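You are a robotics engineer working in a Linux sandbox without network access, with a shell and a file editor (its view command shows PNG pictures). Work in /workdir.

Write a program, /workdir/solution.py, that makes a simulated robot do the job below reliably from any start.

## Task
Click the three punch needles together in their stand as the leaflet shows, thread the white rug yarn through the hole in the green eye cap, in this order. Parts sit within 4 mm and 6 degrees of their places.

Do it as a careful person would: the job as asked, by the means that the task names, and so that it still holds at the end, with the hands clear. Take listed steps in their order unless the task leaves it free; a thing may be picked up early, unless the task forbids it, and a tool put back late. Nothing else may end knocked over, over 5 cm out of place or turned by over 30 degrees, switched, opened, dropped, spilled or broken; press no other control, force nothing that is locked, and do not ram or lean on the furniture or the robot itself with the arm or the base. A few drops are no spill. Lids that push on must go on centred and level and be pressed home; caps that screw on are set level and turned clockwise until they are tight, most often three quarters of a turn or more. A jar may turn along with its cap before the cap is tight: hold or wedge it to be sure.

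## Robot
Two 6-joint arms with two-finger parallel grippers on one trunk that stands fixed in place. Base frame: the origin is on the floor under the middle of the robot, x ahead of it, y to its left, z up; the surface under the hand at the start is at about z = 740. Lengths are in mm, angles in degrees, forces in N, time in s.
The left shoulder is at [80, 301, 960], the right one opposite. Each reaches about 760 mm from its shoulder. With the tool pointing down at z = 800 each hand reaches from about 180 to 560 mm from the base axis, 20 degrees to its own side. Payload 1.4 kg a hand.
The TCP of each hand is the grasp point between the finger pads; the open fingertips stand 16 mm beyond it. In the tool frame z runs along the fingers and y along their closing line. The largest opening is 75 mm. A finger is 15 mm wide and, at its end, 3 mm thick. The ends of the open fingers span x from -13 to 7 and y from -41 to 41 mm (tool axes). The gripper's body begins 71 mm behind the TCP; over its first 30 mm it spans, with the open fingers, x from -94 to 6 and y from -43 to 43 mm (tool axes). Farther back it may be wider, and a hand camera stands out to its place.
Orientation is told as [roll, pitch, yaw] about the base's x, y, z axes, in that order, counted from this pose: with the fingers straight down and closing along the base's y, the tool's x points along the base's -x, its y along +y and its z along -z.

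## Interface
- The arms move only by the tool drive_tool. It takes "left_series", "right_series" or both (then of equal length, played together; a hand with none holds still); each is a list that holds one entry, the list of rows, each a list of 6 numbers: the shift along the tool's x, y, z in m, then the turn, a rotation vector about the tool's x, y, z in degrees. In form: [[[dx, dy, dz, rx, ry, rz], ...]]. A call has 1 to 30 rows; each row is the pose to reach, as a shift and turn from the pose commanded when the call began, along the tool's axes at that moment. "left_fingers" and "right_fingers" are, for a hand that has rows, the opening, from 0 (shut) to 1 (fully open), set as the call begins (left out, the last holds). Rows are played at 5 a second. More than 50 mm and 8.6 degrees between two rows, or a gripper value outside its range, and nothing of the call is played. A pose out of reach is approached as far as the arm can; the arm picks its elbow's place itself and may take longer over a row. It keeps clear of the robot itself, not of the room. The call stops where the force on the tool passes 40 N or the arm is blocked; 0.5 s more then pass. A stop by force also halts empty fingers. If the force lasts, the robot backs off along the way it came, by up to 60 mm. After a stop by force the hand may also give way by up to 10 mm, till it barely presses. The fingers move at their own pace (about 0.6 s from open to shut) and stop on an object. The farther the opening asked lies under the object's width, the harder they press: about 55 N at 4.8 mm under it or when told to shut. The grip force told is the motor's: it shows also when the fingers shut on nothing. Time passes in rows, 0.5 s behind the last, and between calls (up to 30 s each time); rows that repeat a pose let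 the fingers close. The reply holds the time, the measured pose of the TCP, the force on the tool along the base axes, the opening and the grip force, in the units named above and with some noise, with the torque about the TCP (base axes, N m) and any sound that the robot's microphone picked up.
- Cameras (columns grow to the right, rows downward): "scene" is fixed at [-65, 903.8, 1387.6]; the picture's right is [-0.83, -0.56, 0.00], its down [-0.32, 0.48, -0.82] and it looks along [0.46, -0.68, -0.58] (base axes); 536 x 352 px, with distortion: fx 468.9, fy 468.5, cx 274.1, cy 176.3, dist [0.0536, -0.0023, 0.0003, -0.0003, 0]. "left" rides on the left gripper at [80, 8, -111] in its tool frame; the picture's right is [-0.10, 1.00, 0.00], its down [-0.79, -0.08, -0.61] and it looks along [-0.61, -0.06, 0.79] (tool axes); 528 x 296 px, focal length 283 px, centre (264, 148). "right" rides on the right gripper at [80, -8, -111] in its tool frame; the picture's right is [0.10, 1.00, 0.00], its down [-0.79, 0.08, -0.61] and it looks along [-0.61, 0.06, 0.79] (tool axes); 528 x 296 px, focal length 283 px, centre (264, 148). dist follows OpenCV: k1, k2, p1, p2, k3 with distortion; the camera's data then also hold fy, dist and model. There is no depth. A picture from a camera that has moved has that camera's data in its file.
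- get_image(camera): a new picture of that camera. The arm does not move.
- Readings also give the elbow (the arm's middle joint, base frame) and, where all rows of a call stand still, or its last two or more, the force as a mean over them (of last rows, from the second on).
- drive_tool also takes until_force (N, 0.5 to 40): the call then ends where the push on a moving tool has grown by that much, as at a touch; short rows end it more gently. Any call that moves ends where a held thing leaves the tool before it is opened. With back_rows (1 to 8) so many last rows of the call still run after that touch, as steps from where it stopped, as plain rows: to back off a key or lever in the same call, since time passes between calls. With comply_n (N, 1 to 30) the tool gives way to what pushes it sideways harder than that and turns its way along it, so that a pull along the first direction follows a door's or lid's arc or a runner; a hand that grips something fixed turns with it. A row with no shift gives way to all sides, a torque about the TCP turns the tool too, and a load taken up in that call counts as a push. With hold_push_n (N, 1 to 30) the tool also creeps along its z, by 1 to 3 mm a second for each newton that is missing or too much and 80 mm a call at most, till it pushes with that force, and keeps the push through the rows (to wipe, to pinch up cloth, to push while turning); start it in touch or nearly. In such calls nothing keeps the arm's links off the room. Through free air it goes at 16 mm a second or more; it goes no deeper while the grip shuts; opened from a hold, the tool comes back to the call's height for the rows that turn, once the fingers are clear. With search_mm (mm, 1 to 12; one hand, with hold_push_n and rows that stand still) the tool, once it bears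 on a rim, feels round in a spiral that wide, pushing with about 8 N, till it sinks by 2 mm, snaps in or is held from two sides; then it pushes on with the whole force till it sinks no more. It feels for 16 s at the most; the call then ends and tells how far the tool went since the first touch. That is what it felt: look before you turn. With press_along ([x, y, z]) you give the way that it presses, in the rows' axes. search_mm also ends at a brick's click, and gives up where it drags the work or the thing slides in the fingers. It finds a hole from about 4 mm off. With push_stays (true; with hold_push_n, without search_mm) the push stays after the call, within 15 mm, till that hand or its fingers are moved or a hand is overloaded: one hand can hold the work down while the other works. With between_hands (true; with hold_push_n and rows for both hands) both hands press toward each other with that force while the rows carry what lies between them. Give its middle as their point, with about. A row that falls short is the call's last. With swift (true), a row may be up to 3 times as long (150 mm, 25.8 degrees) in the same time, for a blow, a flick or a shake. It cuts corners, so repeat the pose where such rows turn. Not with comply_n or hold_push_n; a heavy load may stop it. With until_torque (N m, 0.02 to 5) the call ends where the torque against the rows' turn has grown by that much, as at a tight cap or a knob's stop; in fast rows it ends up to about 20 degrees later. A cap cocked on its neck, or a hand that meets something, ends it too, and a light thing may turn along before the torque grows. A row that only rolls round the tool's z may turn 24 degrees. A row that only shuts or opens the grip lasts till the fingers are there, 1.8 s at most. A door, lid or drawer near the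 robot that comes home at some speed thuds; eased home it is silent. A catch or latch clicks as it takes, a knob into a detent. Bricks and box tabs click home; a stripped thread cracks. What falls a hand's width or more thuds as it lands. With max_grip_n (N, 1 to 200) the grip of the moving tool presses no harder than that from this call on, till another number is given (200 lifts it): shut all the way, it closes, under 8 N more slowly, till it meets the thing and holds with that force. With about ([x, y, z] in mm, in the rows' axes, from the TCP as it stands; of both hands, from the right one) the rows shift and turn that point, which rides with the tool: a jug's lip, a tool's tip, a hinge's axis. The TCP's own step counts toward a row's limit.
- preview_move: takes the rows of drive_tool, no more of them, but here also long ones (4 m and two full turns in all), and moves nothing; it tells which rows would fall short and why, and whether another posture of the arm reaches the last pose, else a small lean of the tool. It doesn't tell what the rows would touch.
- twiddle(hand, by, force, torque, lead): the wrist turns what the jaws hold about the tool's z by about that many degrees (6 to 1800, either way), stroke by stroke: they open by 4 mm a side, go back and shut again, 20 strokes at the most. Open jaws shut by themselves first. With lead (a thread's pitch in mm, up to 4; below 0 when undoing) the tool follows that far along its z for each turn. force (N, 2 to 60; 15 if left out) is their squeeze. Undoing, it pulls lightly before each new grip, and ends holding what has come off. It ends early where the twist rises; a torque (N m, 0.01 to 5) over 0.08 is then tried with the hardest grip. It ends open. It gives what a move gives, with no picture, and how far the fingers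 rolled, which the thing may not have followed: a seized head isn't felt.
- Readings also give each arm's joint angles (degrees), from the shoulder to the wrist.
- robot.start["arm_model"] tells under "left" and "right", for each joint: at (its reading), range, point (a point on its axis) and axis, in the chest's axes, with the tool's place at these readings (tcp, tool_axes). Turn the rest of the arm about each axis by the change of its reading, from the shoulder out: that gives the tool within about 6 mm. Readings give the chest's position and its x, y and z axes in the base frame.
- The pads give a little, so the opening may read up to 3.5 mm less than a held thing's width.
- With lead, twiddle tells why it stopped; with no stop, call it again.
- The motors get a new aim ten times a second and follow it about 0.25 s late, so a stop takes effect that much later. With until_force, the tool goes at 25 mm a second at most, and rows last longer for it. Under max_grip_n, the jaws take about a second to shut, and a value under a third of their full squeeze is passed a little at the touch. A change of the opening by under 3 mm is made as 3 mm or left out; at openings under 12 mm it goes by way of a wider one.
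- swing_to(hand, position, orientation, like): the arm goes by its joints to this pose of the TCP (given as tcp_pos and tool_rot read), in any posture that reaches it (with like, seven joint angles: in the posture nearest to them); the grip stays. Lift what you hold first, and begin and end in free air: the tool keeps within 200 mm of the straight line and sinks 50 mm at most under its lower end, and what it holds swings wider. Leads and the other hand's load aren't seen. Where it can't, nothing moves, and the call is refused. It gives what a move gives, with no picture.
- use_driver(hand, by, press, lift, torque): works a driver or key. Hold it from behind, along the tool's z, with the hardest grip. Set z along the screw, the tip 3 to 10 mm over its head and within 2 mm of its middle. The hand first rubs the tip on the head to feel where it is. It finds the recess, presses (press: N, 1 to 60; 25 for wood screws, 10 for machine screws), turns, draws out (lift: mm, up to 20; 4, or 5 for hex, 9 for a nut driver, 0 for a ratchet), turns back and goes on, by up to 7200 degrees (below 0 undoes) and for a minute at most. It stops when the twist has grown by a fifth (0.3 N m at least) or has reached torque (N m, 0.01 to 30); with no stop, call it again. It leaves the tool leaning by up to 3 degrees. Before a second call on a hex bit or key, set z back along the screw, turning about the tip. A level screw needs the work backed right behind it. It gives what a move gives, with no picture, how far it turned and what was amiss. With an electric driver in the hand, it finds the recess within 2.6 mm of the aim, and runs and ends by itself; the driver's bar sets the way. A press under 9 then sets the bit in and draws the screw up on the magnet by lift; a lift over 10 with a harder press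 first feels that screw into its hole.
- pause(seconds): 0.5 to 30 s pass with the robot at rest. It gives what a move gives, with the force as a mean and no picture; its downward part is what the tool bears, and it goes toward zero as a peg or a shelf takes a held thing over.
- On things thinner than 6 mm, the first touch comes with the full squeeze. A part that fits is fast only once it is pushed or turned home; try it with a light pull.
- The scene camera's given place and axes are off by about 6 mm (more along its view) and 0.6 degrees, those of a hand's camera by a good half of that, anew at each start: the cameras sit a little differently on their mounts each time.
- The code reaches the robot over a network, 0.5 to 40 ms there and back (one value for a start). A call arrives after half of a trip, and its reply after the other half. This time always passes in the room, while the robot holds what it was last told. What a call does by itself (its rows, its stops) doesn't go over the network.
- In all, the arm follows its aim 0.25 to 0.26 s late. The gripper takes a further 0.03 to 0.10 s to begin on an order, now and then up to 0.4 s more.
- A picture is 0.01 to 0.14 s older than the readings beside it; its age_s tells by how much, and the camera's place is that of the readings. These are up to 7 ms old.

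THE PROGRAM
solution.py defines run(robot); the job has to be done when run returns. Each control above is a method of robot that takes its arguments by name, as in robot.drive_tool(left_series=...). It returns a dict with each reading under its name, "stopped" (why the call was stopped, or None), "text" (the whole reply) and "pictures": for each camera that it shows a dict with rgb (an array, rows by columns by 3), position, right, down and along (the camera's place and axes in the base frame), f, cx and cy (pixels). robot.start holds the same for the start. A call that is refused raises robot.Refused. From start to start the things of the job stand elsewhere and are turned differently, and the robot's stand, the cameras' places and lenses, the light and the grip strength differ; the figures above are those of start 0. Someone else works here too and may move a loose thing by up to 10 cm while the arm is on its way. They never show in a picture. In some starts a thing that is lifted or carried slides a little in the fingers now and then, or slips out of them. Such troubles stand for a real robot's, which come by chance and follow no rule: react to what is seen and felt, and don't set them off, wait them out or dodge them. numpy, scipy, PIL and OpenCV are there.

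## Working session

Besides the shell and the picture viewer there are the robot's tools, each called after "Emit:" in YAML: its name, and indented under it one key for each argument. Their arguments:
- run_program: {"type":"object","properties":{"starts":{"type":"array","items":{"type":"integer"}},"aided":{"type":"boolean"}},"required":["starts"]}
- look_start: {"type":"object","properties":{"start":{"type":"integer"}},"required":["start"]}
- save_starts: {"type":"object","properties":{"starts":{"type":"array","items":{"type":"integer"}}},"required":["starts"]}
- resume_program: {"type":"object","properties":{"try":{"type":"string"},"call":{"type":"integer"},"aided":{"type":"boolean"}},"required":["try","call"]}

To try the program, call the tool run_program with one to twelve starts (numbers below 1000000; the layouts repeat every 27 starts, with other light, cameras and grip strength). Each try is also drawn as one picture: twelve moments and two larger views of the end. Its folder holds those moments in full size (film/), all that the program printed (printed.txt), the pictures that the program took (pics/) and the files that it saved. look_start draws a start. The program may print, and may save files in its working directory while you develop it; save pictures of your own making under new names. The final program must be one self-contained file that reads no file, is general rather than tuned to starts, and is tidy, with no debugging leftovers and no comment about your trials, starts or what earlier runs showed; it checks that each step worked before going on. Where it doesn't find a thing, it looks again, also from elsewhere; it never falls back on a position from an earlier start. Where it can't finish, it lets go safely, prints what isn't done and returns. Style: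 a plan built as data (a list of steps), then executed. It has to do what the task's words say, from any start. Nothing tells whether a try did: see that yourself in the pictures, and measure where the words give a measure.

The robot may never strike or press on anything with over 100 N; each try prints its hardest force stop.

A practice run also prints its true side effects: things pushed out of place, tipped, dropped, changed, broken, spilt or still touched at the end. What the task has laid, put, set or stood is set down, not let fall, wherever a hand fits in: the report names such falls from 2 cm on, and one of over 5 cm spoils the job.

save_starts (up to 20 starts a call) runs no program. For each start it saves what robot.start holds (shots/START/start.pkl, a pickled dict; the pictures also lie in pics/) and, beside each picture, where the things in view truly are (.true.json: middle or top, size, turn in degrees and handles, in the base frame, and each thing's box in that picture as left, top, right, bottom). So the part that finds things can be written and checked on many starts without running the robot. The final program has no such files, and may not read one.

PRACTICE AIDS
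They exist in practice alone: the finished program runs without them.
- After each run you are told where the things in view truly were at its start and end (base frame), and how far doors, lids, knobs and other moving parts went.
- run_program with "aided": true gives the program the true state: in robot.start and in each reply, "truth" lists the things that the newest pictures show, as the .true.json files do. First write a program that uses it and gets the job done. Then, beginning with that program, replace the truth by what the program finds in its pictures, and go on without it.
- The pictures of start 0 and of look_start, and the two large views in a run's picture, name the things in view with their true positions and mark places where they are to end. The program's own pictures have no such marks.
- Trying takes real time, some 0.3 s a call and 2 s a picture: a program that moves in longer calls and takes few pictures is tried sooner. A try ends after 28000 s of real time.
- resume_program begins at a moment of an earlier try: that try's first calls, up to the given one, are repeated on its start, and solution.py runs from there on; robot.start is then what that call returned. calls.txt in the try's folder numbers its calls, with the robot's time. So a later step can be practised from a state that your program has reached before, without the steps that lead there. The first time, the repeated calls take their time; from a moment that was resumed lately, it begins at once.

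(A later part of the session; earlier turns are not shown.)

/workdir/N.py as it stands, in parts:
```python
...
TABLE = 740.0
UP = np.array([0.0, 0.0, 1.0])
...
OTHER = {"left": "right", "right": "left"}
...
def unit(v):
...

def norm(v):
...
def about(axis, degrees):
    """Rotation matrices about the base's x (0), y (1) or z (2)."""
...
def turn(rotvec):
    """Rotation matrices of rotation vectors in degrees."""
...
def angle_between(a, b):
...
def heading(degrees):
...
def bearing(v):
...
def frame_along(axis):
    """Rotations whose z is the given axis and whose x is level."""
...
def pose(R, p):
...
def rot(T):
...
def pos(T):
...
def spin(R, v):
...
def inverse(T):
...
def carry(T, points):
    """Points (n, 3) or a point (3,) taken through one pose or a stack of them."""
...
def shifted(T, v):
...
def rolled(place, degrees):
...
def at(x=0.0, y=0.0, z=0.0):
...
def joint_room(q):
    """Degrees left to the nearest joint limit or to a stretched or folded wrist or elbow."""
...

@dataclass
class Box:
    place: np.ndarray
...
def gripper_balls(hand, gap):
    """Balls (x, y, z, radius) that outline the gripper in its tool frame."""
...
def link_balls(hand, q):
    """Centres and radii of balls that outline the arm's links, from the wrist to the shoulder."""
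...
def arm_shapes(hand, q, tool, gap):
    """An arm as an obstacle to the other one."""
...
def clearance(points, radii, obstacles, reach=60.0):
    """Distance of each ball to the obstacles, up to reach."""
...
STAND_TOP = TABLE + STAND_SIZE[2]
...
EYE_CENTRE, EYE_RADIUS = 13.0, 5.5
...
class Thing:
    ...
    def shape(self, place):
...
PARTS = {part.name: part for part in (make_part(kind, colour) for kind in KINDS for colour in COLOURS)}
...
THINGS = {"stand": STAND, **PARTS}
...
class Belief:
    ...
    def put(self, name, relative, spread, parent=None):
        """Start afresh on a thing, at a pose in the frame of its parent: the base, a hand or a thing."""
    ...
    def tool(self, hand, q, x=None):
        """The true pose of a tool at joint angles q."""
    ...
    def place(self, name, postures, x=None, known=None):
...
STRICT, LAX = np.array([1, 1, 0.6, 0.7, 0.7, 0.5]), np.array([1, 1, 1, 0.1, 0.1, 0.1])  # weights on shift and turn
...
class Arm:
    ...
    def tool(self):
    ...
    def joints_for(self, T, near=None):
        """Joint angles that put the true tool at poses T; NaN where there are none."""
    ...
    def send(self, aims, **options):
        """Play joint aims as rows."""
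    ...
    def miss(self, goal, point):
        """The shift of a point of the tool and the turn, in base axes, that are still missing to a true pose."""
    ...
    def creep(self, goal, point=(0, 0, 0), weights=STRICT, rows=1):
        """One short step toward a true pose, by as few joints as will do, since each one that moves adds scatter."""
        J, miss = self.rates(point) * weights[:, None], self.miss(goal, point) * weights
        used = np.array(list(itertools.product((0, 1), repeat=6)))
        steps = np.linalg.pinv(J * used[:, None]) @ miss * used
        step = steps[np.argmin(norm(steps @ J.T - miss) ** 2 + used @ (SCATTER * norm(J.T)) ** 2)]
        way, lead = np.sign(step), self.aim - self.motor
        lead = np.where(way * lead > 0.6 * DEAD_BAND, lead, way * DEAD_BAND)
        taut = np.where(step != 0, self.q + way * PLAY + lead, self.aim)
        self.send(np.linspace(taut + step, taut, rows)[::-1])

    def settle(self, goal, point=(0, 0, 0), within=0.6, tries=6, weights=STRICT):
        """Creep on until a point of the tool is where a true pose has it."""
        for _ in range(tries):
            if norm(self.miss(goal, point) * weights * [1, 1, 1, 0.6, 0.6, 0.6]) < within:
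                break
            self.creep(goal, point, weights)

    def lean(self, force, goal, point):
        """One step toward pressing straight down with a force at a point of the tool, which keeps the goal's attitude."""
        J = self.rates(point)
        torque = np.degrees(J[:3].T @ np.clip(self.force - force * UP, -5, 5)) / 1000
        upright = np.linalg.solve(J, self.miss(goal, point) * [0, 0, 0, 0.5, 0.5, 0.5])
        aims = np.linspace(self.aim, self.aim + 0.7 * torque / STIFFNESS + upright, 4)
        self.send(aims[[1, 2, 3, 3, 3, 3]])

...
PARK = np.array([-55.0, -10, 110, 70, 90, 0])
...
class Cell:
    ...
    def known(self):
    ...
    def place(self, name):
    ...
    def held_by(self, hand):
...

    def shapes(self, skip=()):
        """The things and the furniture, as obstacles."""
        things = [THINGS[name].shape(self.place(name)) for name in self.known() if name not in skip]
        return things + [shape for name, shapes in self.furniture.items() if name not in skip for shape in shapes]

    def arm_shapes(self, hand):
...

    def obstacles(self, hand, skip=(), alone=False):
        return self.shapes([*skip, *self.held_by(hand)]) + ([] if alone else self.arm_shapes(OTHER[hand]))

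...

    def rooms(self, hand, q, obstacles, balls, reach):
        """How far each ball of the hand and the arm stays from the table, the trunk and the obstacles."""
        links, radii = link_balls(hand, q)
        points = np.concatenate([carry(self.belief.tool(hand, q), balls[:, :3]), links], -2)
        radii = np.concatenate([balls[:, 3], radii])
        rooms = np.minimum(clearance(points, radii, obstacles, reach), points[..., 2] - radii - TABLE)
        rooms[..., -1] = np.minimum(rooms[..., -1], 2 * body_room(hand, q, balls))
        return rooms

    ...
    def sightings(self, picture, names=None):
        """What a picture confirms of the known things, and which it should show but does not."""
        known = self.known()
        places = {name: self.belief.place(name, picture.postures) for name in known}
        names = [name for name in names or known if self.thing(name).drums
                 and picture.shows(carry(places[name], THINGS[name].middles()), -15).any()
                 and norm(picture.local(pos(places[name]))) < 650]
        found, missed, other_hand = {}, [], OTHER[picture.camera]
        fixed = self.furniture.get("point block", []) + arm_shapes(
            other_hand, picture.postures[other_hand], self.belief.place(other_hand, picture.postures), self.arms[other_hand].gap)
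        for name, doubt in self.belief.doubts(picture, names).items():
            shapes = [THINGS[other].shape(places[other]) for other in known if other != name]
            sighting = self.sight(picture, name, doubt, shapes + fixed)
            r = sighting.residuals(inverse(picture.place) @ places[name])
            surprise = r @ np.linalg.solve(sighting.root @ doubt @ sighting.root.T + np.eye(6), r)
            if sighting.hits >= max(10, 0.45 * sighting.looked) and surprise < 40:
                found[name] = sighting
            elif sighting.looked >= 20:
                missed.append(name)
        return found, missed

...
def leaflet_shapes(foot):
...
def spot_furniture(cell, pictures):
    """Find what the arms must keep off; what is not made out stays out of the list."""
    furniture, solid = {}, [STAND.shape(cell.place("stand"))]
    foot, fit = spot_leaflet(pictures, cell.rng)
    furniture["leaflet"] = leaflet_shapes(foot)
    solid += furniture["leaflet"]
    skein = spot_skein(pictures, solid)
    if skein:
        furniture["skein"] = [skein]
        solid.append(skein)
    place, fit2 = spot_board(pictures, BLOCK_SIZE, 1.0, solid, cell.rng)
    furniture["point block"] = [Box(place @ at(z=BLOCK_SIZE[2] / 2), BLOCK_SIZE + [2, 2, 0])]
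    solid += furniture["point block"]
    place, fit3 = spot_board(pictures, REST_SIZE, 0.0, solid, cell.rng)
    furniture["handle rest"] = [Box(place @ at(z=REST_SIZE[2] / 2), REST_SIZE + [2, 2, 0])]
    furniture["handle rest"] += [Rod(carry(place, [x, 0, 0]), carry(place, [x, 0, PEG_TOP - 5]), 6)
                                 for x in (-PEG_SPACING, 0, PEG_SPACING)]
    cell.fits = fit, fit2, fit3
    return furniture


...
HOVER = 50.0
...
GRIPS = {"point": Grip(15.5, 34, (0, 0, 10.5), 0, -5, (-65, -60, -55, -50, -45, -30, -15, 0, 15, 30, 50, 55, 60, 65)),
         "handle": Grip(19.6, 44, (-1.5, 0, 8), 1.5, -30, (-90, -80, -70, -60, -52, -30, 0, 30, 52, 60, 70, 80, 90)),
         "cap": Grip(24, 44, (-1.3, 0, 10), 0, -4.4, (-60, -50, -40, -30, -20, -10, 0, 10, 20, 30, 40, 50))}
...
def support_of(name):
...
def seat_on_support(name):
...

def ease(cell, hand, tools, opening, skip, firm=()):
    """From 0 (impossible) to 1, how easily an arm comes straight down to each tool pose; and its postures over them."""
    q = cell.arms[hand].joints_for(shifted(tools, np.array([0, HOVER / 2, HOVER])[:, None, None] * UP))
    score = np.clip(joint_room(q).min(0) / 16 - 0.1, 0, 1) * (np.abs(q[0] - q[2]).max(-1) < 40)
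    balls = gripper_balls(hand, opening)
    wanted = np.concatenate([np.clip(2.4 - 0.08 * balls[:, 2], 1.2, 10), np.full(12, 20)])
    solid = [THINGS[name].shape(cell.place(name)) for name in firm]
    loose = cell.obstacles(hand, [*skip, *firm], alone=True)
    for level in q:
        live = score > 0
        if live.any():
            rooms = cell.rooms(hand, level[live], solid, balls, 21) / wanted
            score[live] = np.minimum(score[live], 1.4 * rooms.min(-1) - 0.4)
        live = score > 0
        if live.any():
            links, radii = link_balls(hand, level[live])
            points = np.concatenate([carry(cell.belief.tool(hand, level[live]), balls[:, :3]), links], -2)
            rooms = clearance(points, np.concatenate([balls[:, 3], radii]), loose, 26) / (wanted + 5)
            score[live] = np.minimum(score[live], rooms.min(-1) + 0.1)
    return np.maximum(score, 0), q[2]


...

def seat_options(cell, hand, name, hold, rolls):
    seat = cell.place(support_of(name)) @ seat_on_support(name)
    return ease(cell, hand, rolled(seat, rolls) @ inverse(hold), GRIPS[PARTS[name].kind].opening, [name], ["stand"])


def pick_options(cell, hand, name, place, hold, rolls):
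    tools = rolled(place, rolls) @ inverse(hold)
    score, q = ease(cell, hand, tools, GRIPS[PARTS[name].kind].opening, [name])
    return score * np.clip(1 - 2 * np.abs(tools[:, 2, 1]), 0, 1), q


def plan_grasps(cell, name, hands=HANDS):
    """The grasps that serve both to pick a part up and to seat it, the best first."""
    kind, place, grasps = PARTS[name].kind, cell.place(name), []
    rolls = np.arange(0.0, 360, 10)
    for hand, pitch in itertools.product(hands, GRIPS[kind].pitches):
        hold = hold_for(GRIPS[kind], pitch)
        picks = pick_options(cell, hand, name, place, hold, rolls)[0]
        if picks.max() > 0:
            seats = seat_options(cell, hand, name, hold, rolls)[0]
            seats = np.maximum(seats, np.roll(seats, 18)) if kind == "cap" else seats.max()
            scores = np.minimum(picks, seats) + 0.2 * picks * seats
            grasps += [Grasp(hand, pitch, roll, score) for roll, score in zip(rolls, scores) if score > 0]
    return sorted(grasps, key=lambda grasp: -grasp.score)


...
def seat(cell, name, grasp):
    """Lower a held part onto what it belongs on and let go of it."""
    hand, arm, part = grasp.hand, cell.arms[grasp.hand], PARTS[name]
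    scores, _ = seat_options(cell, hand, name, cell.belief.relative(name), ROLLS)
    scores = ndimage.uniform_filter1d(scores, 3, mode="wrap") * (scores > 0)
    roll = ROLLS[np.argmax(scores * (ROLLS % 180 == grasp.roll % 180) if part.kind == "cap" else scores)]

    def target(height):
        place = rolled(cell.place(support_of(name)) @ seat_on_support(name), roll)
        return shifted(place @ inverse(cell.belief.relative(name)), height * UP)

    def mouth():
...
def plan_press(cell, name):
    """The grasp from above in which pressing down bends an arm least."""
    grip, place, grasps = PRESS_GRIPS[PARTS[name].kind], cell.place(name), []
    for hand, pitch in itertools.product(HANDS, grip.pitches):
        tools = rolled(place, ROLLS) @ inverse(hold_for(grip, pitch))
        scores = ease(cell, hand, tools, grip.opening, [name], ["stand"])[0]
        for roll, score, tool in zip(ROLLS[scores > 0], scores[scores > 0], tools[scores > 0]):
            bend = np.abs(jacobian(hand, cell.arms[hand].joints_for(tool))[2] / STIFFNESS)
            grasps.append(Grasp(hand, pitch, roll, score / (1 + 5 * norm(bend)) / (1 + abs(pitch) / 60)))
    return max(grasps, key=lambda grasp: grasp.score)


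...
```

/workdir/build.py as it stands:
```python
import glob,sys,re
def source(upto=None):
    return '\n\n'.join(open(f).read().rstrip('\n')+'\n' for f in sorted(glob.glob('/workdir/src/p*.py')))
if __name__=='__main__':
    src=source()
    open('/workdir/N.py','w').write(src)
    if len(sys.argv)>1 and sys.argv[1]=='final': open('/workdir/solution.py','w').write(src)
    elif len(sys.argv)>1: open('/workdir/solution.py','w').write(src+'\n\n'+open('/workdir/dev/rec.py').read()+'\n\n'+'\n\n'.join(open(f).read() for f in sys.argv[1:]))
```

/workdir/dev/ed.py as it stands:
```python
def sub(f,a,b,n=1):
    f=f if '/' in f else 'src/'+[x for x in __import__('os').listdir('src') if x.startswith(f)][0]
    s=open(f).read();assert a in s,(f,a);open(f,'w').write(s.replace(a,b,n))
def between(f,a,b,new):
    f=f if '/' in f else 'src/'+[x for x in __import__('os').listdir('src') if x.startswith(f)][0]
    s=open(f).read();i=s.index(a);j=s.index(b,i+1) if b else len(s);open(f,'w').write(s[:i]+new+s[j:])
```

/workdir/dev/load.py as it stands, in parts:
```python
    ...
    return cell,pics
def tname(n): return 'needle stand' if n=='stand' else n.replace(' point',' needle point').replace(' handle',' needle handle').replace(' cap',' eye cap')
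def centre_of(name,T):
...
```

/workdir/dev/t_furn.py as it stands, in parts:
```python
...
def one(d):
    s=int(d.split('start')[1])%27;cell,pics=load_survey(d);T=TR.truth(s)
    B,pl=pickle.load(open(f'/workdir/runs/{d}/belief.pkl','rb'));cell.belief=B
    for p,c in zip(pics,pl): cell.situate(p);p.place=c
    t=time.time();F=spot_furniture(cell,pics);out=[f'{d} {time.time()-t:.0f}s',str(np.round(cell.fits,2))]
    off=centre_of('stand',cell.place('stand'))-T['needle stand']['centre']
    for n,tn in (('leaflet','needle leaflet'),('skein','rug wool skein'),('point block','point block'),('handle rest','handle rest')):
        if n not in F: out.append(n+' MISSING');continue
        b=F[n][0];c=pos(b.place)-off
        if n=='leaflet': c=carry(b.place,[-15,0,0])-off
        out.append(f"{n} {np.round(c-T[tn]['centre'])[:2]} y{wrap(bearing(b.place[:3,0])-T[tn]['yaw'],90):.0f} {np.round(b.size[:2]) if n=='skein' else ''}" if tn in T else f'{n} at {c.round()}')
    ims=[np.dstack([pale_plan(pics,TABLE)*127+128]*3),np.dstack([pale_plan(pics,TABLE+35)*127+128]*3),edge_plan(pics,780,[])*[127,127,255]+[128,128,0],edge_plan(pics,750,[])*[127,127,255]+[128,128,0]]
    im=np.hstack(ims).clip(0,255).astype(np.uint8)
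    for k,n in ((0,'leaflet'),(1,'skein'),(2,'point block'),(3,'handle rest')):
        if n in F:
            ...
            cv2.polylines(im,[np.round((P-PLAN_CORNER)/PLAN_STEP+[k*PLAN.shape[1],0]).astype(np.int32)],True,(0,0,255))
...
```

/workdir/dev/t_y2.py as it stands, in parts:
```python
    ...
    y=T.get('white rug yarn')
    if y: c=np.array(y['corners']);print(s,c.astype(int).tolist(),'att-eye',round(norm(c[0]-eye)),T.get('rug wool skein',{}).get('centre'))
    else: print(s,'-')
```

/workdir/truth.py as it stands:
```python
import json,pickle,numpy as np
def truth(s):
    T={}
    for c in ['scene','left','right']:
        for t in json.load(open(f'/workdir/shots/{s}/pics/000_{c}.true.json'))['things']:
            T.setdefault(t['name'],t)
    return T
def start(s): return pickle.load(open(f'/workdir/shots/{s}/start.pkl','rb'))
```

View /workdir/v/m.png

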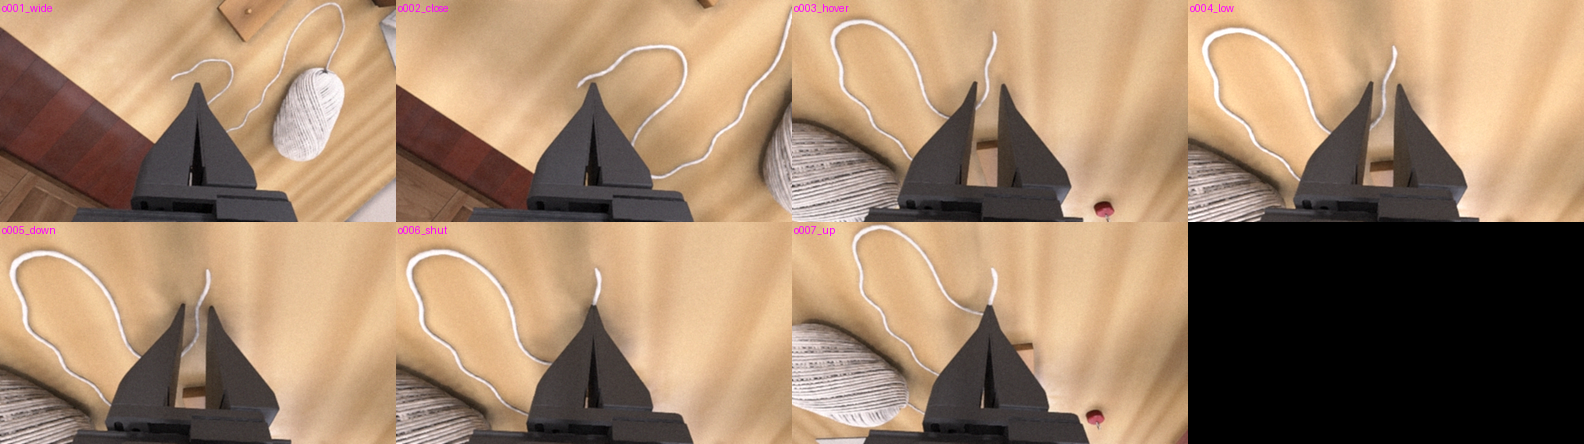

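```bash
cd /workdir && export OMP_NUM_THREADS=1 OPENBLAS_NUM_THREADS=1 && python3 - <<'E'
import sys;sys.path.insert(0,'dev')
from ed import *
between('p6','    def settle(','    def lean(','''    def settle(self, goal, point=(0, 0, 0), within=0.6, weights=STRICT):
        """Creep on until a point of the tool is where a true pose has it; each try is content with a little less."""
        for allowed in within + 0.07 * np.arange(16):
            if norm(self.miss(goal, point) * weights * [1, 1, 1, 0.6, 0.6, 0.6]) < allowed:
                break
            self.creep(goal, point, weights)

''')
sub('p6','''        self.send(np.linspace(taut + step, taut, rows)[::-1])''','''        if step.any():
            self.send(np.linspace(taut + step, taut, rows)[::-1])''')
between('p9','def ease(','@dataclass\nclass Grasp','''def ease(cell, hand, stations, opening, loose, firm=()):
    """From 0 (impossible) to 1, how easily a tool passes through each series of poses (station, series, 4, 4).

    It may come close to the firm shapes, whose places are well known, and keeps farther off the loose ones.
    """
    q = cell.arms[hand].joints_for(stations)
    score = np.clip(joint_room(q).min(0) / 16 - 0.1, 0, 1) * (np.abs(np.diff(q, axis=0)).max((0, 2)) < 30)
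    balls = gripper_balls(hand, opening)
    wanted = np.concatenate([np.clip(2.4 - 0.08 * balls[:, 2], 1.2, 10), np.full(12, 20)])
    for postures in q:
        if (live := score > 0).any():
            rooms = cell.rooms(hand, postures[live], firm, balls, 21) / wanted
            score[live] = np.minimum(score[live], 1.4 * rooms.min(-1) - 0.4)
        if (live := score > 0).any():
            rooms = clearance(*cell.arm_balls(hand, postures[live], balls), loose, 26) / (wanted + 5)
            score[live] = np.minimum(score[live], rooms.min(-1) + 0.1)
    return np.maximum(score, 0)


def from_above(tools):
    return shifted(tools, np.array([0, HOVER / 2, HOVER])[:, None, None] * UP)


''')
between('p9','def seat_options(','def plan_grasps(','''def seat_options(cell, hand, name, hold, rolls):
    tools = rolled(cell.place(support_of(name)) @ seat_on_support(name), rolls) @ inverse(hold)
    return ease(cell, hand, from_above(tools), GRIPS[PARTS[name].kind].opening,
                cell.shapes([name, "stand"]), [cell.shape("stand")])


def pick_options(cell, hand, name, places, hold):
    tools = places @ inverse(hold)
    score = ease(cell, hand, from_above(tools), GRIPS[PARTS[name].kind].opening, cell.shapes([name]))
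    return score * np.clip(1 - 2 * np.abs(tools[:, 2, 1]), 0, 1)


''')
sub('p9','picks = pick_options(cell, hand, name, place, hold, rolls)[0]','picks = pick_options(cell, hand, name, rolled(place, rolls), hold)')
sub('p9','seats = seat_options(cell, hand, name, hold, rolls)[0]','seats = seat_options(cell, hand, name, hold, rolls)')
sub('pa','scores, _ = seat_options','scores = seat_options')
sub('pa','scores = ease(cell, hand, tools, grip.opening, [name], ["stand"])[0]','scores = ease(cell, hand, from_above(tools), grip.opening, cell.shapes([name, "stand"]), [cell.shape("stand")])')
sub('p7','''    def shapes(self, skip=()):
        """The things and the furniture, as obstacles."""
        things = [THINGS[name].shape(self.place(name)) for name in self.known() if name not in skip]''','''    def shape(self, name):
        return THINGS[name].shape(self.place(name))

    def shapes(self, skip=()):
        """The things and the furniture, as obstacles."""
        things = [self.shape(name) for name in self.known() if name not in skip]''')
sub('p7','''    def obstacles(self, hand, skip=(), alone=False):
        return self.shapes([*skip, *self.held_by(hand)]) + ([] if alone else self.arm_shapes(OTHER[hand]))''','''    def obstacles(self, hand):
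        return self.shapes(self.held_by(hand)) + self.arm_shapes(OTHER[hand])''')
between('p7','    def rooms(','        rooms = np.minimum(','''    def arm_balls(self, hand, q, balls):
        """Centres and radii of the balls of a hand and its arm."""
        links, radii = link_balls(hand, q)
        return np.concatenate([carry(self.belief.tool(hand, q), balls[:, :3]), links], -2), np.append(balls[:, 3], radii)

    def rooms(self, hand, q, obstacles, balls, reach):
        """How far each ball of the hand and the arm stays from the table, the trunk and the obstacles."""
        points, radii = self.arm_balls(hand, q, balls)
''')
open('src/pc_thread.py','w').write('''# ---------------------------------------------------------------- threading the eye

EYED = "green cap"
YARN_ROOT = at(7, 0, 14.3)  # where pinched yarn leaves the fingers, in the tool frame
YARN_OUT, YARN_OPENING, DRAW_LENGTH = 26, 14.0, 95.0


def eye_of(cell):
    """The middle of the eye, with x along its hole."""
    return cell.place(EYED) @ at(z=EYE_CENTRE)


def eye_shapes(cell):
    return [cell.shape(EYED), Box(eye_of(cell), np.array([2.0, 2 * EYE_RADIUS + 2, 2 * EYE_RADIUS + 2]))]


def frame_toward(way):
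    """The attitude of a tool that points down with its x along a direction."""
    return frame_along(way)[..., [2, 0, 1]] * [1, -1, -1]


def scatter_about(rng, frame, limits, count):
    """Random attitudes, turned from a frame about its z, y and x in turn by at most the limits."""
    z, y, x = (rng.uniform(-1, 1, (count, 3)) * limits).T
    return frame @ about(2, z) @ about(1, y) @ about(0, x)


def offering(attitudes, point, spot):
    """Tool poses that bring a point of the tool to a spot."""
    return pose(attitudes, spot - spin(attitudes, point))


def plan_feed(cell, hand, held):
    """The score, direction and attitude of the best way to push an end, held as given, into the eye."""
    eye, offers = eye_of(cell), []
    for way in rot(eye)[:, 0] * [[1], [-1]]:
        attitudes = scatter_about(cell.rng, frame_toward(way), (38, 38, 125), 6000)
        slant = np.hypot(angle_between(spin(attitudes, held[-1] - held[-9]), way), 0.6 * angle_between(attitudes[..., 0], way))
        attitudes, slant = attitudes[slant < 40], slant[slant < 40]
        inside = offering(attitudes, held[4], pos(eye))
        stations = np.array([offering(attitudes, held[-1], pos(eye) - 14 * way), inside, inside @ at(-4, 0, -30)])
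        scores = ease(cell, hand, stations, 3.0, cell.shapes([EYED]), eye_shapes(cell)) / (1 + (slant / 22) ** 2)
        scores *= np.clip(1.3 + attitudes[:, 2, 2] * -1, 0, 1.3) / 1.3
        offers.append((scores.max(), way, attitudes[scores.argmax()]))
    return max(offers, key=lambda offer: offer[0])


def plan_draw(cell, hand, far):
    """The score and the tool poses of the best way to pinch an end that has come through the eye and to draw it on."""
    eye, count, rng = eye_of(cell), 5000, cell.rng
    way, along = rot(eye)[:, 0] * np.sign((far[-1] - pos(eye)) @ rot(eye)[:, 0]), unit(far[-1] - far[0])
    attitudes = scatter_about(rng, frame_toward(along), (0, 0, 100), count) @ about(2, rng.uniform(-25, 25, count))
    attitudes = attitudes @ about(1, rng.uniform(-50, 50, count)) @ about(2, rng.choice([0, 180], count))
    spots = rng.integers(len(far) // 3, len(far) - 2, count)
    pinch = offering(attitudes, [-2, 0, 10], far[spots])
    aside, drop = rng.uniform(-55, 55, count), rng.uniform(10, 50, count)
    out = shifted(pinch, 12 * way)
    end = shifted(out, (DRAW_LENGTH - 12) * heading(bearing(way) + aside) - drop[:, None] * UP)
    stations = np.array([pinch @ at(z=-30), pinch, out, *(shifted(out, f * (pos(end) - pos(out))) for f in (0.3, 0.6)),
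                         end, end @ at(z=-25)])
    scores = ease(cell, hand, stations[:2], YARN_OPENING, cell.shapes([EYED]), eye_shapes(cell) + cell.arm_shapes(OTHER[hand]))
    scores *= np.minimum(1, (len(far) - spots) / 8) * (1 - np.abs(attitudes[..., 1] @ along)) / (1 + (aside / 60) ** 2)
    best = np.argsort(-scores)[:200]
    scores = scores[best] * ease(cell, hand, stations[1:, best], 6.0, cell.shapes([EYED]), eye_shapes(cell))
    return scores.max(), stations[[0, 1, 2, 5, 6], best[scores.argmax()]]
''')
E
python3 build.py && cat > dev/fake.py <<'E'
from load import *
class R0:
    def __init__(s,k): s.start=TR.start(k)
def fake(s,done=9):
    cell=Cell(R0(s));T=TR.truth(s);st=T['needle stand']
    cell.belief.put('stand',pose(about(2,st['yaw']),[*st['centre'][:2],STAND_TOP]),[.1]*6)
    for n in list(PARTS)[:done]: cell.belief.put(n,seat_on_support(n),[.1]*6,support_of(n))
    cell.furniture={}
    if 'needle leaflet' in T:
        L=T['needle leaflet'];R=about(2,L['yaw']+90);cell.furniture['leaflet']=leaflet_shapes(pose(R,[*(np.array(L['centre'])-96*R[:,0])[:2],TABLE]))
    for n,k in (('point block','point block'),('handle rest','handle rest'),('skein','rug wool skein')):
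        if k in T: cell.furniture[n]=[Box(pose(about(2,T[k]['yaw']),T[k]['centre']),np.array(T[k]['size']))]
    for a in cell.arms.values(): a.motor=PARK.copy();a.gap=0
    return cell
E
cat > dev/t_feed3.py <<'E'
from fake import *
x=np.arange(27.);held=np.column_stack([7+x,-.0085*x**2,14.5+0*x])
def one(s):
    cell=fake(s);t=time.time();o=f'{s:2d} {"leaflet" in cell.furniture:d}'
    for hand in ('right','left'):
        sc,way,R=plan_feed(cell,hand,held);e=eye_of(cell);T=offering(R,held[4],pos(e))
        o+=f' | {hand[0]} {sc:.2f} {"out" if way@e[:3,0]>0 else "in "} tip {angle_between(R@(held[-1]-held[-9]),way):2.0f} root {angle_between(R[:,0],way):2.0f} down {angle_between(R[:,2],-UP):3.0f}'
        if sc>0:
            cell.arms[hand].motor=cell.arms[hand].joints_for(T);s2,st=plan_draw(cell,OTHER[hand],carry(T,held[4:]))
            o+=f' draw {s2:.2f} down {angle_between(st[1,:3,2],-UP):3.0f} ';cell.arms[hand].motor=PARK.copy()
    return o+f' {time.time()-t:.0f}s'
from multiprocessing import Pool
for o in Pool(2).imap(one,range(27)): print(o)
E
cd dev && python3 t_feed3.py
```

```text
 0 1 | r 0.53 out tip 21 root  0 down  88 draw 0.62 down  28  | l 0.81 in  tip  4 root 16 down  26 draw 0.12 down  84  2s
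 1 0 | r 0.81 out tip  6 root 15 down  72 draw 0.12 down  39  | l 0.35 in  tip 22 root 20 down  48 draw 0.29 down  56  1s
 2 0 | r 0.79 out tip  9 root 13 down  81 draw 0.08 down  54  | l 0.64 in  tip 11 root 18 down  61 draw 0.26 down  54  1s
 3 0 | r 0.81 out tip  6 root 15 down  72 draw 0.45 down  30  | l 0.80 in  tip  4 root 17 down  40 draw 0.00 down  87  1s
 4 0 | r 0.79 out tip  9 root 13 down  81 draw 0.66 down  29  | l 0.81 in  tip  4 root 16 down  26 draw 0.38 down  45  1s
 5 0 | r 0.79 out tip  8 root 13 down  78 draw 0.56 down  23  | l 0.81 out tip  6 root 14 down  21 draw 0.18 down  67  1s
 6 0 | r 0.81 out tip  6 root 15 down  72 draw 0.32 down  26  | l 0.81 out tip  7 root 13 down  67 draw 0.81 down  36  1s
 7 0 | r 0.81 out tip  6 root 15 down  72 draw 0.00 down  32  | l 0.81 out tip  7 root 13 down  67 draw 0.81 down  36  1s
 8 0 | r 0.10 out tip 28 root 18 down  90 draw 0.57 down  28  | l 0.81 in  tip  4 root 16 down  26 draw 0.20 down  45  1s
 9 0 | r 0.81 out tip  6 root 15 down  72 draw 0.32 down  26  | l 0.81 out tip  6 root 14 down  21 draw 0.22 down  45  1s
10 0 | r 0.81 in  tip  6 root 14 down  34 draw 0.24 down  39  | l 0.81 out tip  4 root 16 down  49 draw 0.45 down  30  2s
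11 1 | r 0.81 out tip  6 root 15 down  72 draw 0.32 down  26  | l 0.81 out tip  7 root 13 down  67 draw 0.81 down  36  1s
12 1 | r 0.79 out tip  8 root 13 down  78 draw 0.56 down  23  | l 0.81 out tip  6 root 14 down  21 draw 0.18 down  85  1s
13 0 | r 0.81 out tip  6 root 15 down  72 draw 0.05 down  35  | l 0.15 in  tip 28 root 24 down  74 draw 0.00 down  86  1s
14 0 | r 0.79 out tip  9 root 13 down  81 draw 0.05 down  59  | l 0.34 in  tip 23 root 19 down  69 draw 0.23 down  56  1s
15 0 | r 0.79 out tip  8 root 13 down  78 draw 0.28 down  33  | l 0.81 out tip  6 root 14 down  21 draw 0.25 down  85  1s
16 0 | r 0.81 out tip  6 root 15 down  72 draw 0.00 down  32  | l 0.80 out tip  7 root 13 down  69 draw 0.82 down  35  1s
17 0 | r 0.81 out tip  6 root 15 down  72 draw 0.07 down  22  | l 0.81 out tip  6 root 14 down  21 draw 0.25 down  45  1s
18 0 | r 0.77 out tip  8 root 14 down  87 draw 0.54 down  22  | l 0.81 out tip  6 root 14 down  21 draw 0.23 down  85  1s
19 1 | r 0.79 out tip  8 root 13 down  78 draw 0.56 down  23  | l 0.81 out tip  6 root 14 down  21 draw 0.18 down  67  1s
20 0 | r 0.68 out tip 11 root 17 down  86 draw 0.55 down  23  | l 0.73 in  tip 10 root 14 down  27 draw 0.00 down  76  1s
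21 0 | r 0.81 out tip  6 root 15 down  72 draw 0.00 down  32  | l 0.81 out tip  7 root 13 down  67 draw 0.80 down  35  1s
22 0 | r 0.78 out tip  8 root 14 down  87 draw 0.54 down  22  | l 0.81 out tip  6 root 14 down  21 draw 0.20 down  85  1s
23 0 | r 0.81 in  tip  6 root 15 down  77 draw 0.23 down  39  | l 0.81 out tip  6 root 14 down  21 draw 0.60 down  56  1s
24 0 | r 0.81 out tip  6 root 15 down  72 draw 0.32 down  26  | l 0.81 out tip  7 root 13 down  67 draw 0.81 down  36  1s
25 0 | r 0.54 in  tip 20 root  1 down  88 draw 0.17 down  36  | l 0.81 out tip  6 root 14 down  21 draw 0.24 down  85  1s
26 0 | r 0.00 out tip 24 root 19 down  20 | l 0.80 in  tip  5 root 16 down  69 draw 0.00 down  67  1s
```

```bash
cd /workdir && export OMP_NUM_THREADS=1 OPENBLAS_NUM_THREADS=1 && python3 - <<'E'
import sys;sys.path.insert(0,'dev')
from ed import *
between('pc','def plan_feed(',None,'''def plan_feed(cell, hand, held):
    """The score, direction and attitude of the best way to push an end, held as given, into the eye."""
    eye, offers = eye_of(cell), []
    for way, liking in ((rot(eye)[:, 0], 1), (-rot(eye)[:, 0], 0.7)):
        attitudes = scatter_about(cell.rng, frame_toward(way), (38, 38, 125), 6000)
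        slant = np.hypot(angle_between(spin(attitudes, held[-1] - held[-9]), way), 0.6 * angle_between(attitudes[..., 0], way))
        attitudes, slant = attitudes[slant < 40], slant[slant < 40]
        inside = offering(attitudes, held[4], pos(eye))
        stations = np.array([offering(attitudes, held[-1], pos(eye) - 14 * way), inside, inside @ at(-4, 0, -30)])
        scores = ease(cell, hand, stations, 3.0, cell.shapes([EYED]), eye_shapes(cell)) / (1 + (slant / 22) ** 2)
        scores *= liking * np.minimum(1 - attitudes[:, 2, 2] / 1.3, 1)
        offers.append((scores.max(), way, attitudes[scores.argmax()]))
    return max(offers, key=lambda offer: offer[0])


def plan_take(cell, hand, far):
    """The score and the tool pose of the best way to pinch an end that has come through the eye."""
    count, rng, along = 5000, cell.rng, unit(far[-1] - far[0])
    attitudes = scatter_about(rng, frame_toward(along), (0, 0, 100), count) @ about(2, rng.uniform(-30, 30, count))
    attitudes = attitudes @ about(1, rng.uniform(-65, 65, count)) @ about(2, rng.choice([0, 180], count))
    spots = rng.integers(len(far) // 3, len(far) - 1, count)
    tools = offering(attitudes, YARN_PAD, far[spots])
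    scores = ease(cell, hand, np.array([tools @ at(z=-30), tools, shifted(tools, 15 * along)]), YARN_OPENING,
                  cell.shapes([EYED]), eye_shapes(cell) + cell.arm_shapes(OTHER[hand]))
    scores *= np.minimum(1, (len(far) - spots) / 9) * (1 - np.abs(attitudes[..., 1] @ along))
    return scores.max(), tools[scores.argmax()]


def plan_pull(cell, hand, tool, way):
    """The score and the end pose of the best way for a pinching tool to draw the yarn on, away from the eye."""
    count, rng = 2500, cell.rng
    aside, length = rng.uniform(-75, 75, count), rng.uniform(0.4, 1, count) * PULL_LENGTH
    slope, bend = rng.uniform(-0.7, 0.2, count), rng.normal(size=(count, 3)) * 20
    moves = length[:, None] * unit(heading(bearing(way) + aside) + slope[:, None] * UP)
    stations = [offering(turn(f * bend) @ rot(tool), YARN_PAD, carry(tool, YARN_PAD) + f * moves) for f in (0.2, 0.4, 0.7, 1)]
    scores = ease(cell, hand, np.array([*stations, stations[-1] @ at(z=-25)]), 6.0, cell.shapes([EYED]), eye_shapes(cell))
    scores *= (length / PULL_LENGTH) ** 2 / (1 + (aside / 70) ** 2 + (slope + 0.45) ** 2 + (norm(bend) / 100) ** 2)
    return scores.max(), stations[-1][scores.argmax()]
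''')
sub('pc','YARN_OUT, YARN_OPENING, DRAW_LENGTH = 26, 14.0, 95.0','YARN_PAD = np.array([-2.0, 0, 10])  # where the fingers take an end that stands free\nYARN_OUT, YARN_OPENING, PULL_LENGTH = 32, 14.0, 90.0')
E
python3 build.py && cat > dev/t_feed3.py <<'E'
from fake import *
x=np.arange(32.);held=np.column_stack([7+x,-.005*x**2,14.5+0*x])
def one(s):
    cell=fake(s);t=time.time();o=f'{s:2d}'
    for hand in ('right','left'):
        sc,way,R=plan_feed(cell,hand,held);e=eye_of(cell);T=offering(R,held[4],pos(e))
        o+=f' | {hand[0]} {sc:.2f} {"out" if way@e[:3,0]>0 else "in "} tip {angle_between(R@(held[-1]-held[-9]),way):2.0f} down {angle_between(R[:,2],-UP):3.0f}'
        if sc>0:
            cell.arms[hand].motor=cell.arms[hand].joints_for(T);s2,P=plan_take(cell,OTHER[hand],carry(T,held[4:]));cell.arms[hand].motor=PARK.copy()
            s3,E=plan_pull(cell,OTHER[hand],shifted(P,10*way),way)
            o+=f' take {s2:.2f} down {angle_between(P[:3,2],-UP):3.0f} pull {s3:.2f} {norm(carry(E,YARN_PAD)-pos(e)):3.0f}'
    return o+f' {time.time()-t:.0f}s'
from multiprocessing import Pool
for o in Pool(2).imap(one,range(27)): print(o)
E
cd dev && python3 t_feed3.py
```

```text
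 0 | r 0.67 out tip 15 down  88 take 0.97 down  51 pull 0.89 113 | l 0.89 out tip  4 down   9 take 0.34 down  92 pull 0.67 118 2s
 1 | r 0.89 out tip  4 down  89 take 0.81 down  36 pull 0.86 115 | l 0.23 in  tip 22 down  42 take 0.85 down  64 pull 0.76 113 2s
 2 | r 0.88 out tip  5 down  80 take 0.81 down  41 pull 0.92 114 | l 0.41 in  tip 17 down  62 take 1.00 down  58 pull 0.61 109 2s
 3 | r 0.89 out tip  4 down  29 take 0.10 down  82 pull 0.79 120 | l 0.62 in  tip  4 down  30 take 0.59 down  77 pull 0.67 110 3s
 4 | r 0.89 out tip  4 down  89 take 0.87 down  15 pull 0.92 115 | l 0.62 in  tip  5 down  37 take 0.90 down  46 pull 0.68 112 3s
 5 | r 0.86 out tip  4 down  78 take 0.87 down  13 pull 0.92 115 | l 0.89 out tip  3 down   9 take 0.82 down  79 pull 0.91 117 3s
 6 | r 0.88 out tip  3 down  65 take 0.35 down  32 pull 0.92 114 | l 0.88 out tip  2 down  69 take 1.00 down  61 pull 0.91 111 3s
 7 | r 0.89 out tip  4 down  89 take 0.75 down  25 pull 0.91 115 | l 0.88 out tip  2 down  69 take 1.00 down  61 pull 0.91 111 2s
 8 | r 0.16 out tip 36 down  84 take 0.88 down  58 pull 0.89 115 | l 0.89 out tip  4 down   9 take 0.00 down  69 pull 0.00  85 2s
 9 | r 0.88 out tip  3 down  65 take 0.71 down  33 pull 0.92 114 | l 0.88 out tip  3 down   9 take 0.82 down  79 pull 0.91 117 3s
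10 | r 0.88 out tip  4 down  21 take 1.00 down  54 pull 0.87 116 | l 0.88 out tip  3 down  35 take 0.98 down  62 pull 0.86 111 3s
11 | r 0.88 out tip  3 down  65 take 0.35 down  32 pull 0.92 114 | l 0.88 out tip  2 down  69 take 1.00 down  61 pull 0.91 111 3s
12 | r 0.88 out tip  5 down  87 take 0.87 down  16 pull 0.92 115 | l 0.89 out tip  3 down   9 take 0.82 down  79 pull 0.91 117 3s
13 | r 0.89 out tip  4 down  89 take 0.81 down  40 pull 0.91 115 | l 0.10 out tip 32 down  81 take 0.38 down  85 pull 0.74 118 2s
14 | r 0.88 out tip  5 down  80 take 0.81 down  41 pull 0.91 115 | l 0.25 in  tip 20 down  69 take 0.98 down  65 pull 0.78 112 2s
15 | r 0.88 out tip  5 down  87 take 0.80 down  32 pull 0.92 114 | l 0.88 out tip  3 down  35 take 1.00 down  58 pull 0.91 111 2s
16 | r 0.89 out tip  4 down  89 take 0.75 down  25 pull 0.91 115 | l 0.88 out tip  2 down  69 take 1.00 down  61 pull 0.91 111 2s
17 | r 0.89 out tip  4 down  89 take 0.78 down  23 pull 0.89 118 | l 0.88 out tip  2 down  69 take 1.00 down  61 pull 0.91 111 2s
18 | r 0.70 out tip 10 down  73 take 0.76 down  12 pull 0.92 115 | l 0.88 out tip  3 down  35 take 1.00 down  58 pull 0.91 111 2s
19 | r 0.86 out tip  4 down  78 take 0.87 down  13 pull 0.92 115 | l 0.89 out tip  3 down   9 take 0.82 down  79 pull 0.91 117 3s
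20 | r 0.58 out tip  5 down  86 take 0.87 down  14 pull 0.91 117 | l 0.57 in  tip  8 down  39 take 0.60 down  81 pull 0.66 116 2s
21 | r 0.89 out tip  4 down  89 take 0.47 down  29 pull 0.91 119 | l 0.89 out tip  4 down  83 take 1.00 down  59 pull 0.91 111 3s
22 | r 0.84 out tip  4 down  87 take 0.87 down  13 pull 0.92 115 | l 0.89 out tip  3 down   9 take 0.82 down  79 pull 0.91 117 2s
23 | r 0.85 out tip  3 down  41 take 1.00 down  53 pull 0.85 117 | l 0.88 out tip  3 down  35 take 0.98 down  62 pull 0.90 114 3s
24 | r 0.89 out tip  4 down  89 take 0.87 down  15 pull 0.92 115 | l 0.88 out tip  2 down  69 take 1.00 down  61 pull 0.91 111 2s
25 | r 0.48 in  tip 15 down  88 take 0.96 down  35 pull 0.66 110 | l 0.89 out tip  3 down   9 take 0.82 down  79 pull 0.91 117 3s
26 | r 0.00 out tip 35 down 114 | l 0.62 in  tip  5 down  35 take 0.09 down  86 pull 0.61 110 1s
```

```bash
cd /workdir && cut -c1-170 runs/020_start0/log.txt | head -120; python3 - <<'E'
import truth,collections
for s in range(27):
    T=truth.truth(s);print(s,[(n[0]+n.split()[-1][0],t['tilt'],int(t['centre'][2])) for n,t in T.items() if n.split()[-1] in('point','handle','cap') and (t['tilt'],int(t['centre'][2])) not in ((90,748),(93,753),(0,753),(92,753))],end='; ')
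E
```

```text
>inspect blue point left [call 36]
  look 1 l found 4 missed [] blue point: 64/66 moved 0.4 err [-0.3  1.2  0.6] tilt 89/90 yaw 162 z 748
>pick blue point left p-50 r90 s0.40 [call 38]
  fingers l 34 -> 33.9 f [-1.4  0.6  0.6]
  look 2 l found 7 missed [] blue point: 47/62 moved 1.4 err [-0.2  1.2  0.2] tilt 89/90 yaw 162 z 748
  look 3 l found 5 missed ['stand', 'blue cap'] blue point: 33/54 moved 0.4 err [-0.2  1.1  0.1] tilt 89/90 yaw 162 z 748
  creep [-1.3 -0.4 -0.4 -0.1  0.4  0.1] f [0.9 1.9 3.4]
  creep [-1.3 -0.4 -0.4 -0.1  0.4  0. ] f [ 0.6 -0.1  2.4]
  creep [-1.1 -0.3 -0.6 -0.   0.3 -0.1] f [0.1 0.8 2.6]
  creep [-1.6 -0.1 -0.3  0.2  0.1 -0.2] f [-0.3  0.9 -0.3]
  creep [-1.1 -0.  -0.4  0.2  0.1  0. ] f [ 0.7  1.2 -0.5]
  creep [ 2.  -0.1 -0.5  0.2 -0.7  0. ] f [ 1.5  0.3 -0.9]
  fingers l 0 -> 14.4 f [ 1.9  0.7 -0.5]
  look 4 l found 5 missed ['blue point', 'red cap'] blue point: - moved 0.9 err [ 0.1 -0.4  0.3] tilt 89/90 yaw 162 z 797
>seat blue point left [call 54]
  look 5 l found 4 missed [] blue point: 43/48 moved 1.6 err [-0.1  0.7  0.1] tilt 2/1 yaw 130 z 840
  look 6 l found 4 missed [] blue point: 43/48 moved 1.8 err [-0.   0.5  0.3] tilt 1/1 yaw 129 z 820
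  creep [ 1.3 -0.2 -0.1  0.1 -0.7 -0.2] f [0.7 0.7 0.7]
  creep [ 0.7 -1.1 -0.8 -0.2 -0.3 -0.3] f [ 2.2 -2.1 -2.8]
  creep [-0.5  0.1  1.  -0.1 -0.2 -0.1] f [-2.   3.6 -0.5]
  creep [-0.1 -0.   1.6  0.6  0.  -0.6] f [ 3.2 -2.1 -1.9]
  creep [ 0.1 -0.2  0.5  0.1 -0.4 -0.4] f [-1.3  1.8  1.6]
  look 7 l found 4 missed [] blue point: 46/48 moved 1.7 err [-0.4  0.8  0.1] tilt 0/1 yaw 129 z 818
  creep [ 0.3 -1.  -1.8  0.4 -0.1 -0.8] f [-1.6  1.8  1.8]
  creep [ 1.6 -0.9 -0.3  0.4 -0.8 -0.5] f [-2.2  1.9  1.3]
  creep [ 1.3 -0.7 -0.4  0.2 -0.9 -0.3] f [-1.1  1.7  1.2]
  creep [-0.8  0.1 -1.9  0.2 -0.2 -0.2] f [ 0.9 -1.3 -3. ]
  creep [ 0.4 -1.3  2.  -0.2 -0.6 -0.2] f [ 1.8 -1.1 -1.8]
  creep [-0.4  0.3  0.6  0.1 -0.7  0.1] f [-2.   1.2  2.2]
  fingers l 34 -> 34.3 f [-2.4  1.5  1. ]
>inspect blue point left [call 73]
  look 8 l found 5 missed [] blue point: 30/30 moved 0.8 err [ 0.2 -0.   1.3] tilt 0/0 yaw 129 z 782
checkpoint blue_point call 75
>inspect blue handle left [call 75]
  look 9 l found 2 missed [] blue handle: 60/74 moved 0.0 err [-0.2 -0.   0.4] tilt 93/93 yaw -122 z 753
>pick blue handle left p70 r270 s1.20 [call 77]
  fingers l 44 -> 44.5 f [ 1.8 -1.1 -0.8]
  look 10 l found 2 missed [] blue handle: 69/74 moved 0.2 err [-0.1  0.1  0.4] tilt 93/93 yaw -122 z 753
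  look 11 l found 3 missed [] blue handle: 66/74 moved 0.1 err [-0.1  0.1  0.4] tilt 93/93 yaw -122 z 753
  creep [-2.   1.3 -1.3  0.1  0.2  0.3] f [0.3 0.8 1.5]
  creep [-0.8  0.7 -0.9  0.1 -0.1  0.3] f [ 2.3 -1.  -1.6]
  creep [-0.7  0.7 -0.7  0.  -0.2  0.3] f [ 1.1 -0.4 -2.8]
  creep [ 1.4 -0.5  1.7 -0.3 -0.7  0.3] f [ 2.5 -0.9 -1.5]
  creep [ 0.5 -0.3 -0.9 -0.2 -0.6  0.2] f [-1.2  1.3  1.9]
  fingers l 0 -> 19.5 f [-1.   1.1  1.6]
  look 12 l found 2 missed ['red cap'] blue handle: 57/58 moved 0.4 err [-0.1  0.8  0.5] tilt 93/92 yaw -122 z 802
>seat blue handle left [call 92]
  look 13 l found 1 missed [] blue handle: 51/58 moved 1.2 err [-1.2  0.1 -0.1] tilt 1/1 yaw -133 z 879
  look 14 l found 1 missed [] blue handle: 51/58 moved 1.2 err [-0.9  0.5 -0.7] tilt 0/1 yaw -133 z 863
  creep [-0.9  0.8 -1.8 -0.2  0.3  0.1] f [ 0.6 -0.6  0.8]
  creep [ 1.1  0.7  0.  -0.2 -0.5  0. ] f [-0.8 -0.2  1.7]
  creep [ 0.8 -0.1  0.3 -0.7 -0.2  0.3] f [-0.6 -0.1  1.8]
  creep [-0.7 -0.2 -1.3 -0.8  0.2  0.3] f [ 0.2 -0.6  0.4]
  creep [-0.5  0.6 -1.8 -0.4 -0.1 -0. ] f [ 0.9 -0.4 -0.2]
  creep [-0.3  0.3 -1.4 -0.5 -0.1 -0. ] f [-0.4  0.4 -0.1]
  look 15 l found 1 missed [] blue handle: 50/58 moved 1.1 err [-0.5  0.2 -0.7] tilt 1/1 yaw -133 z 860
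  creep [ 1.6  0.6  0.6 -0.  -0.9 -0.4] f [-0.7 -1.1 -0.8]
  creep [ 2.4  0.1  2.2 -0.3 -1.  -0.2] f [ 0.2  0.4 -1.3]
  creep [-1.   0.4 -1.3 -0.3  0.1 -0.2] f [-0.3 -0.4  0.5]
  creep [-0.3 -0.2 -0.3 -0.6  0.1 -0.2] f [-0.7  0.4  2. ]
  creep [ 0.2  0.6  0.2 -0.1 -0.2 -0.4] f [-0.8 -0.1  2.7]
  creep [ 0.1  0.6  1.3 -0.1 -0.2 -0.4] f [-1.3 -0.5  0.7]
  creep [-0.3 -0.3 -0.3 -0.7  0.2 -0.1] f [0.2 0.6 1.9]
  fingers l 44 -> 44.5 f [-0.9 -0.3  1.5]
>inspect blue handle left [call 112]
  look 16 l found 4 missed ['blue handle'] blue handle: - moved 0.1 err [ 0.2  1.  -0.2] tilt 0/0 yaw -133 z 846
>click blue handle [call 114]
  >plan_press blue handle [call 114]
   -> left p20 r80 s0.24
  fingers l 30 -> 30.4 f [-2.4  1.3 -0.4]
  look 17 l found 3 missed ['green point'] blue handle: 19/32 moved 0.7 err [ 0.2  0.5 -0.6] tilt 1/0 yaw -133 z 846
  look 18 l found 4 missed [] blue handle: 33/71 moved 1.5 err [-0.1  0.1  0.6] tilt 0/0 yaw -133 z 846
  creep [ 0.3 -0.6  0.6 -0.2 -0.4  0.9] f [-3.9  0.7  0.6]
  fingers l 0 -> 8.6 f [1.1 0.2 1.6]
  lean 5 f [ 0.8 -0.3  4.2] is [ 0.1 -0.  -0.  -0.  -0.   0. ] lead [ 0.1  1.6  0.3 -0.1  0.3  0.3] snaps 0
  lean 9 f [-2.6  1.1  5.6] is [ 0.  -0.  -0.5  0.   0.1  0. ] lead [ 0.1  2.7  0.8 -0.2 -0.1  0.4] snaps 0
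  lean 12 f [ 1.3 -0.7 11.2] is [-0.4  0.1 -1.9  0.1  0.4  0. ] lead [ 0.1  3.6  2.4  1.7 -0.3  0. ] snaps 0
  lean 15 f [ 1.8 -0.8 14.7] is [-0.5  0.2 -3.8  0.1  0.4  0. ] lead [ 0.1  4.2  2.8  1.2 -0.7  0.1] snaps 1
  fingers l 30 -> 29.6 f [ 0.8 -0.3  0.5]
>inspect blue handle left [call 130]
  look 19 l found 5 missed ['blue handle'] blue handle: - moved 0.1 err [-0.1  0.1  1.7] tilt 0/0 yaw -133 z 845
checkpoint blue_handle call 132
>inspect blue cap left [call 132]
  look 20 l found 6 missed [] blue cap: 32/40 moved 0.1 err [ 0.4  0.6 -1.1] tilt 0/0 yaw -4 z 753
Traceback (most recent call last):
  File "solution.py", line 1890, in run
    inspect(cell,name,'left');G=plan_grasps(cell,name);pick(cell,name,G[0]);seat(cell,name,G[0].hand);inspect(cell,name,G[0].hand)
                                                                      ~^^^
IndexError: list index out of range

0 []; 1 []; 2 []; 3 []; 4 []; 5 []; 6 []; 7 [('gp', 2, 775)]; 8 []; 9 [('bh', 102, 759)]; 10 []; 11 [('rh', 83, 759)]; 12 [('rp', 107, 752)]; 13 []; 14 []; 15 []; 16 [('rh', 102, 759), ('bh', 102, 759)]; 17 []; 18 []; 19 []; 20 [('rp', 9, 765), ('rh', 83, 758), ('gh', 102, 759)]; 21 [('bh', 102, 759)]; 22 []; 23 [('rh', 83, 759)]; 24 [('bp', 0, 776)]; 25 []; 26 []; 
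```

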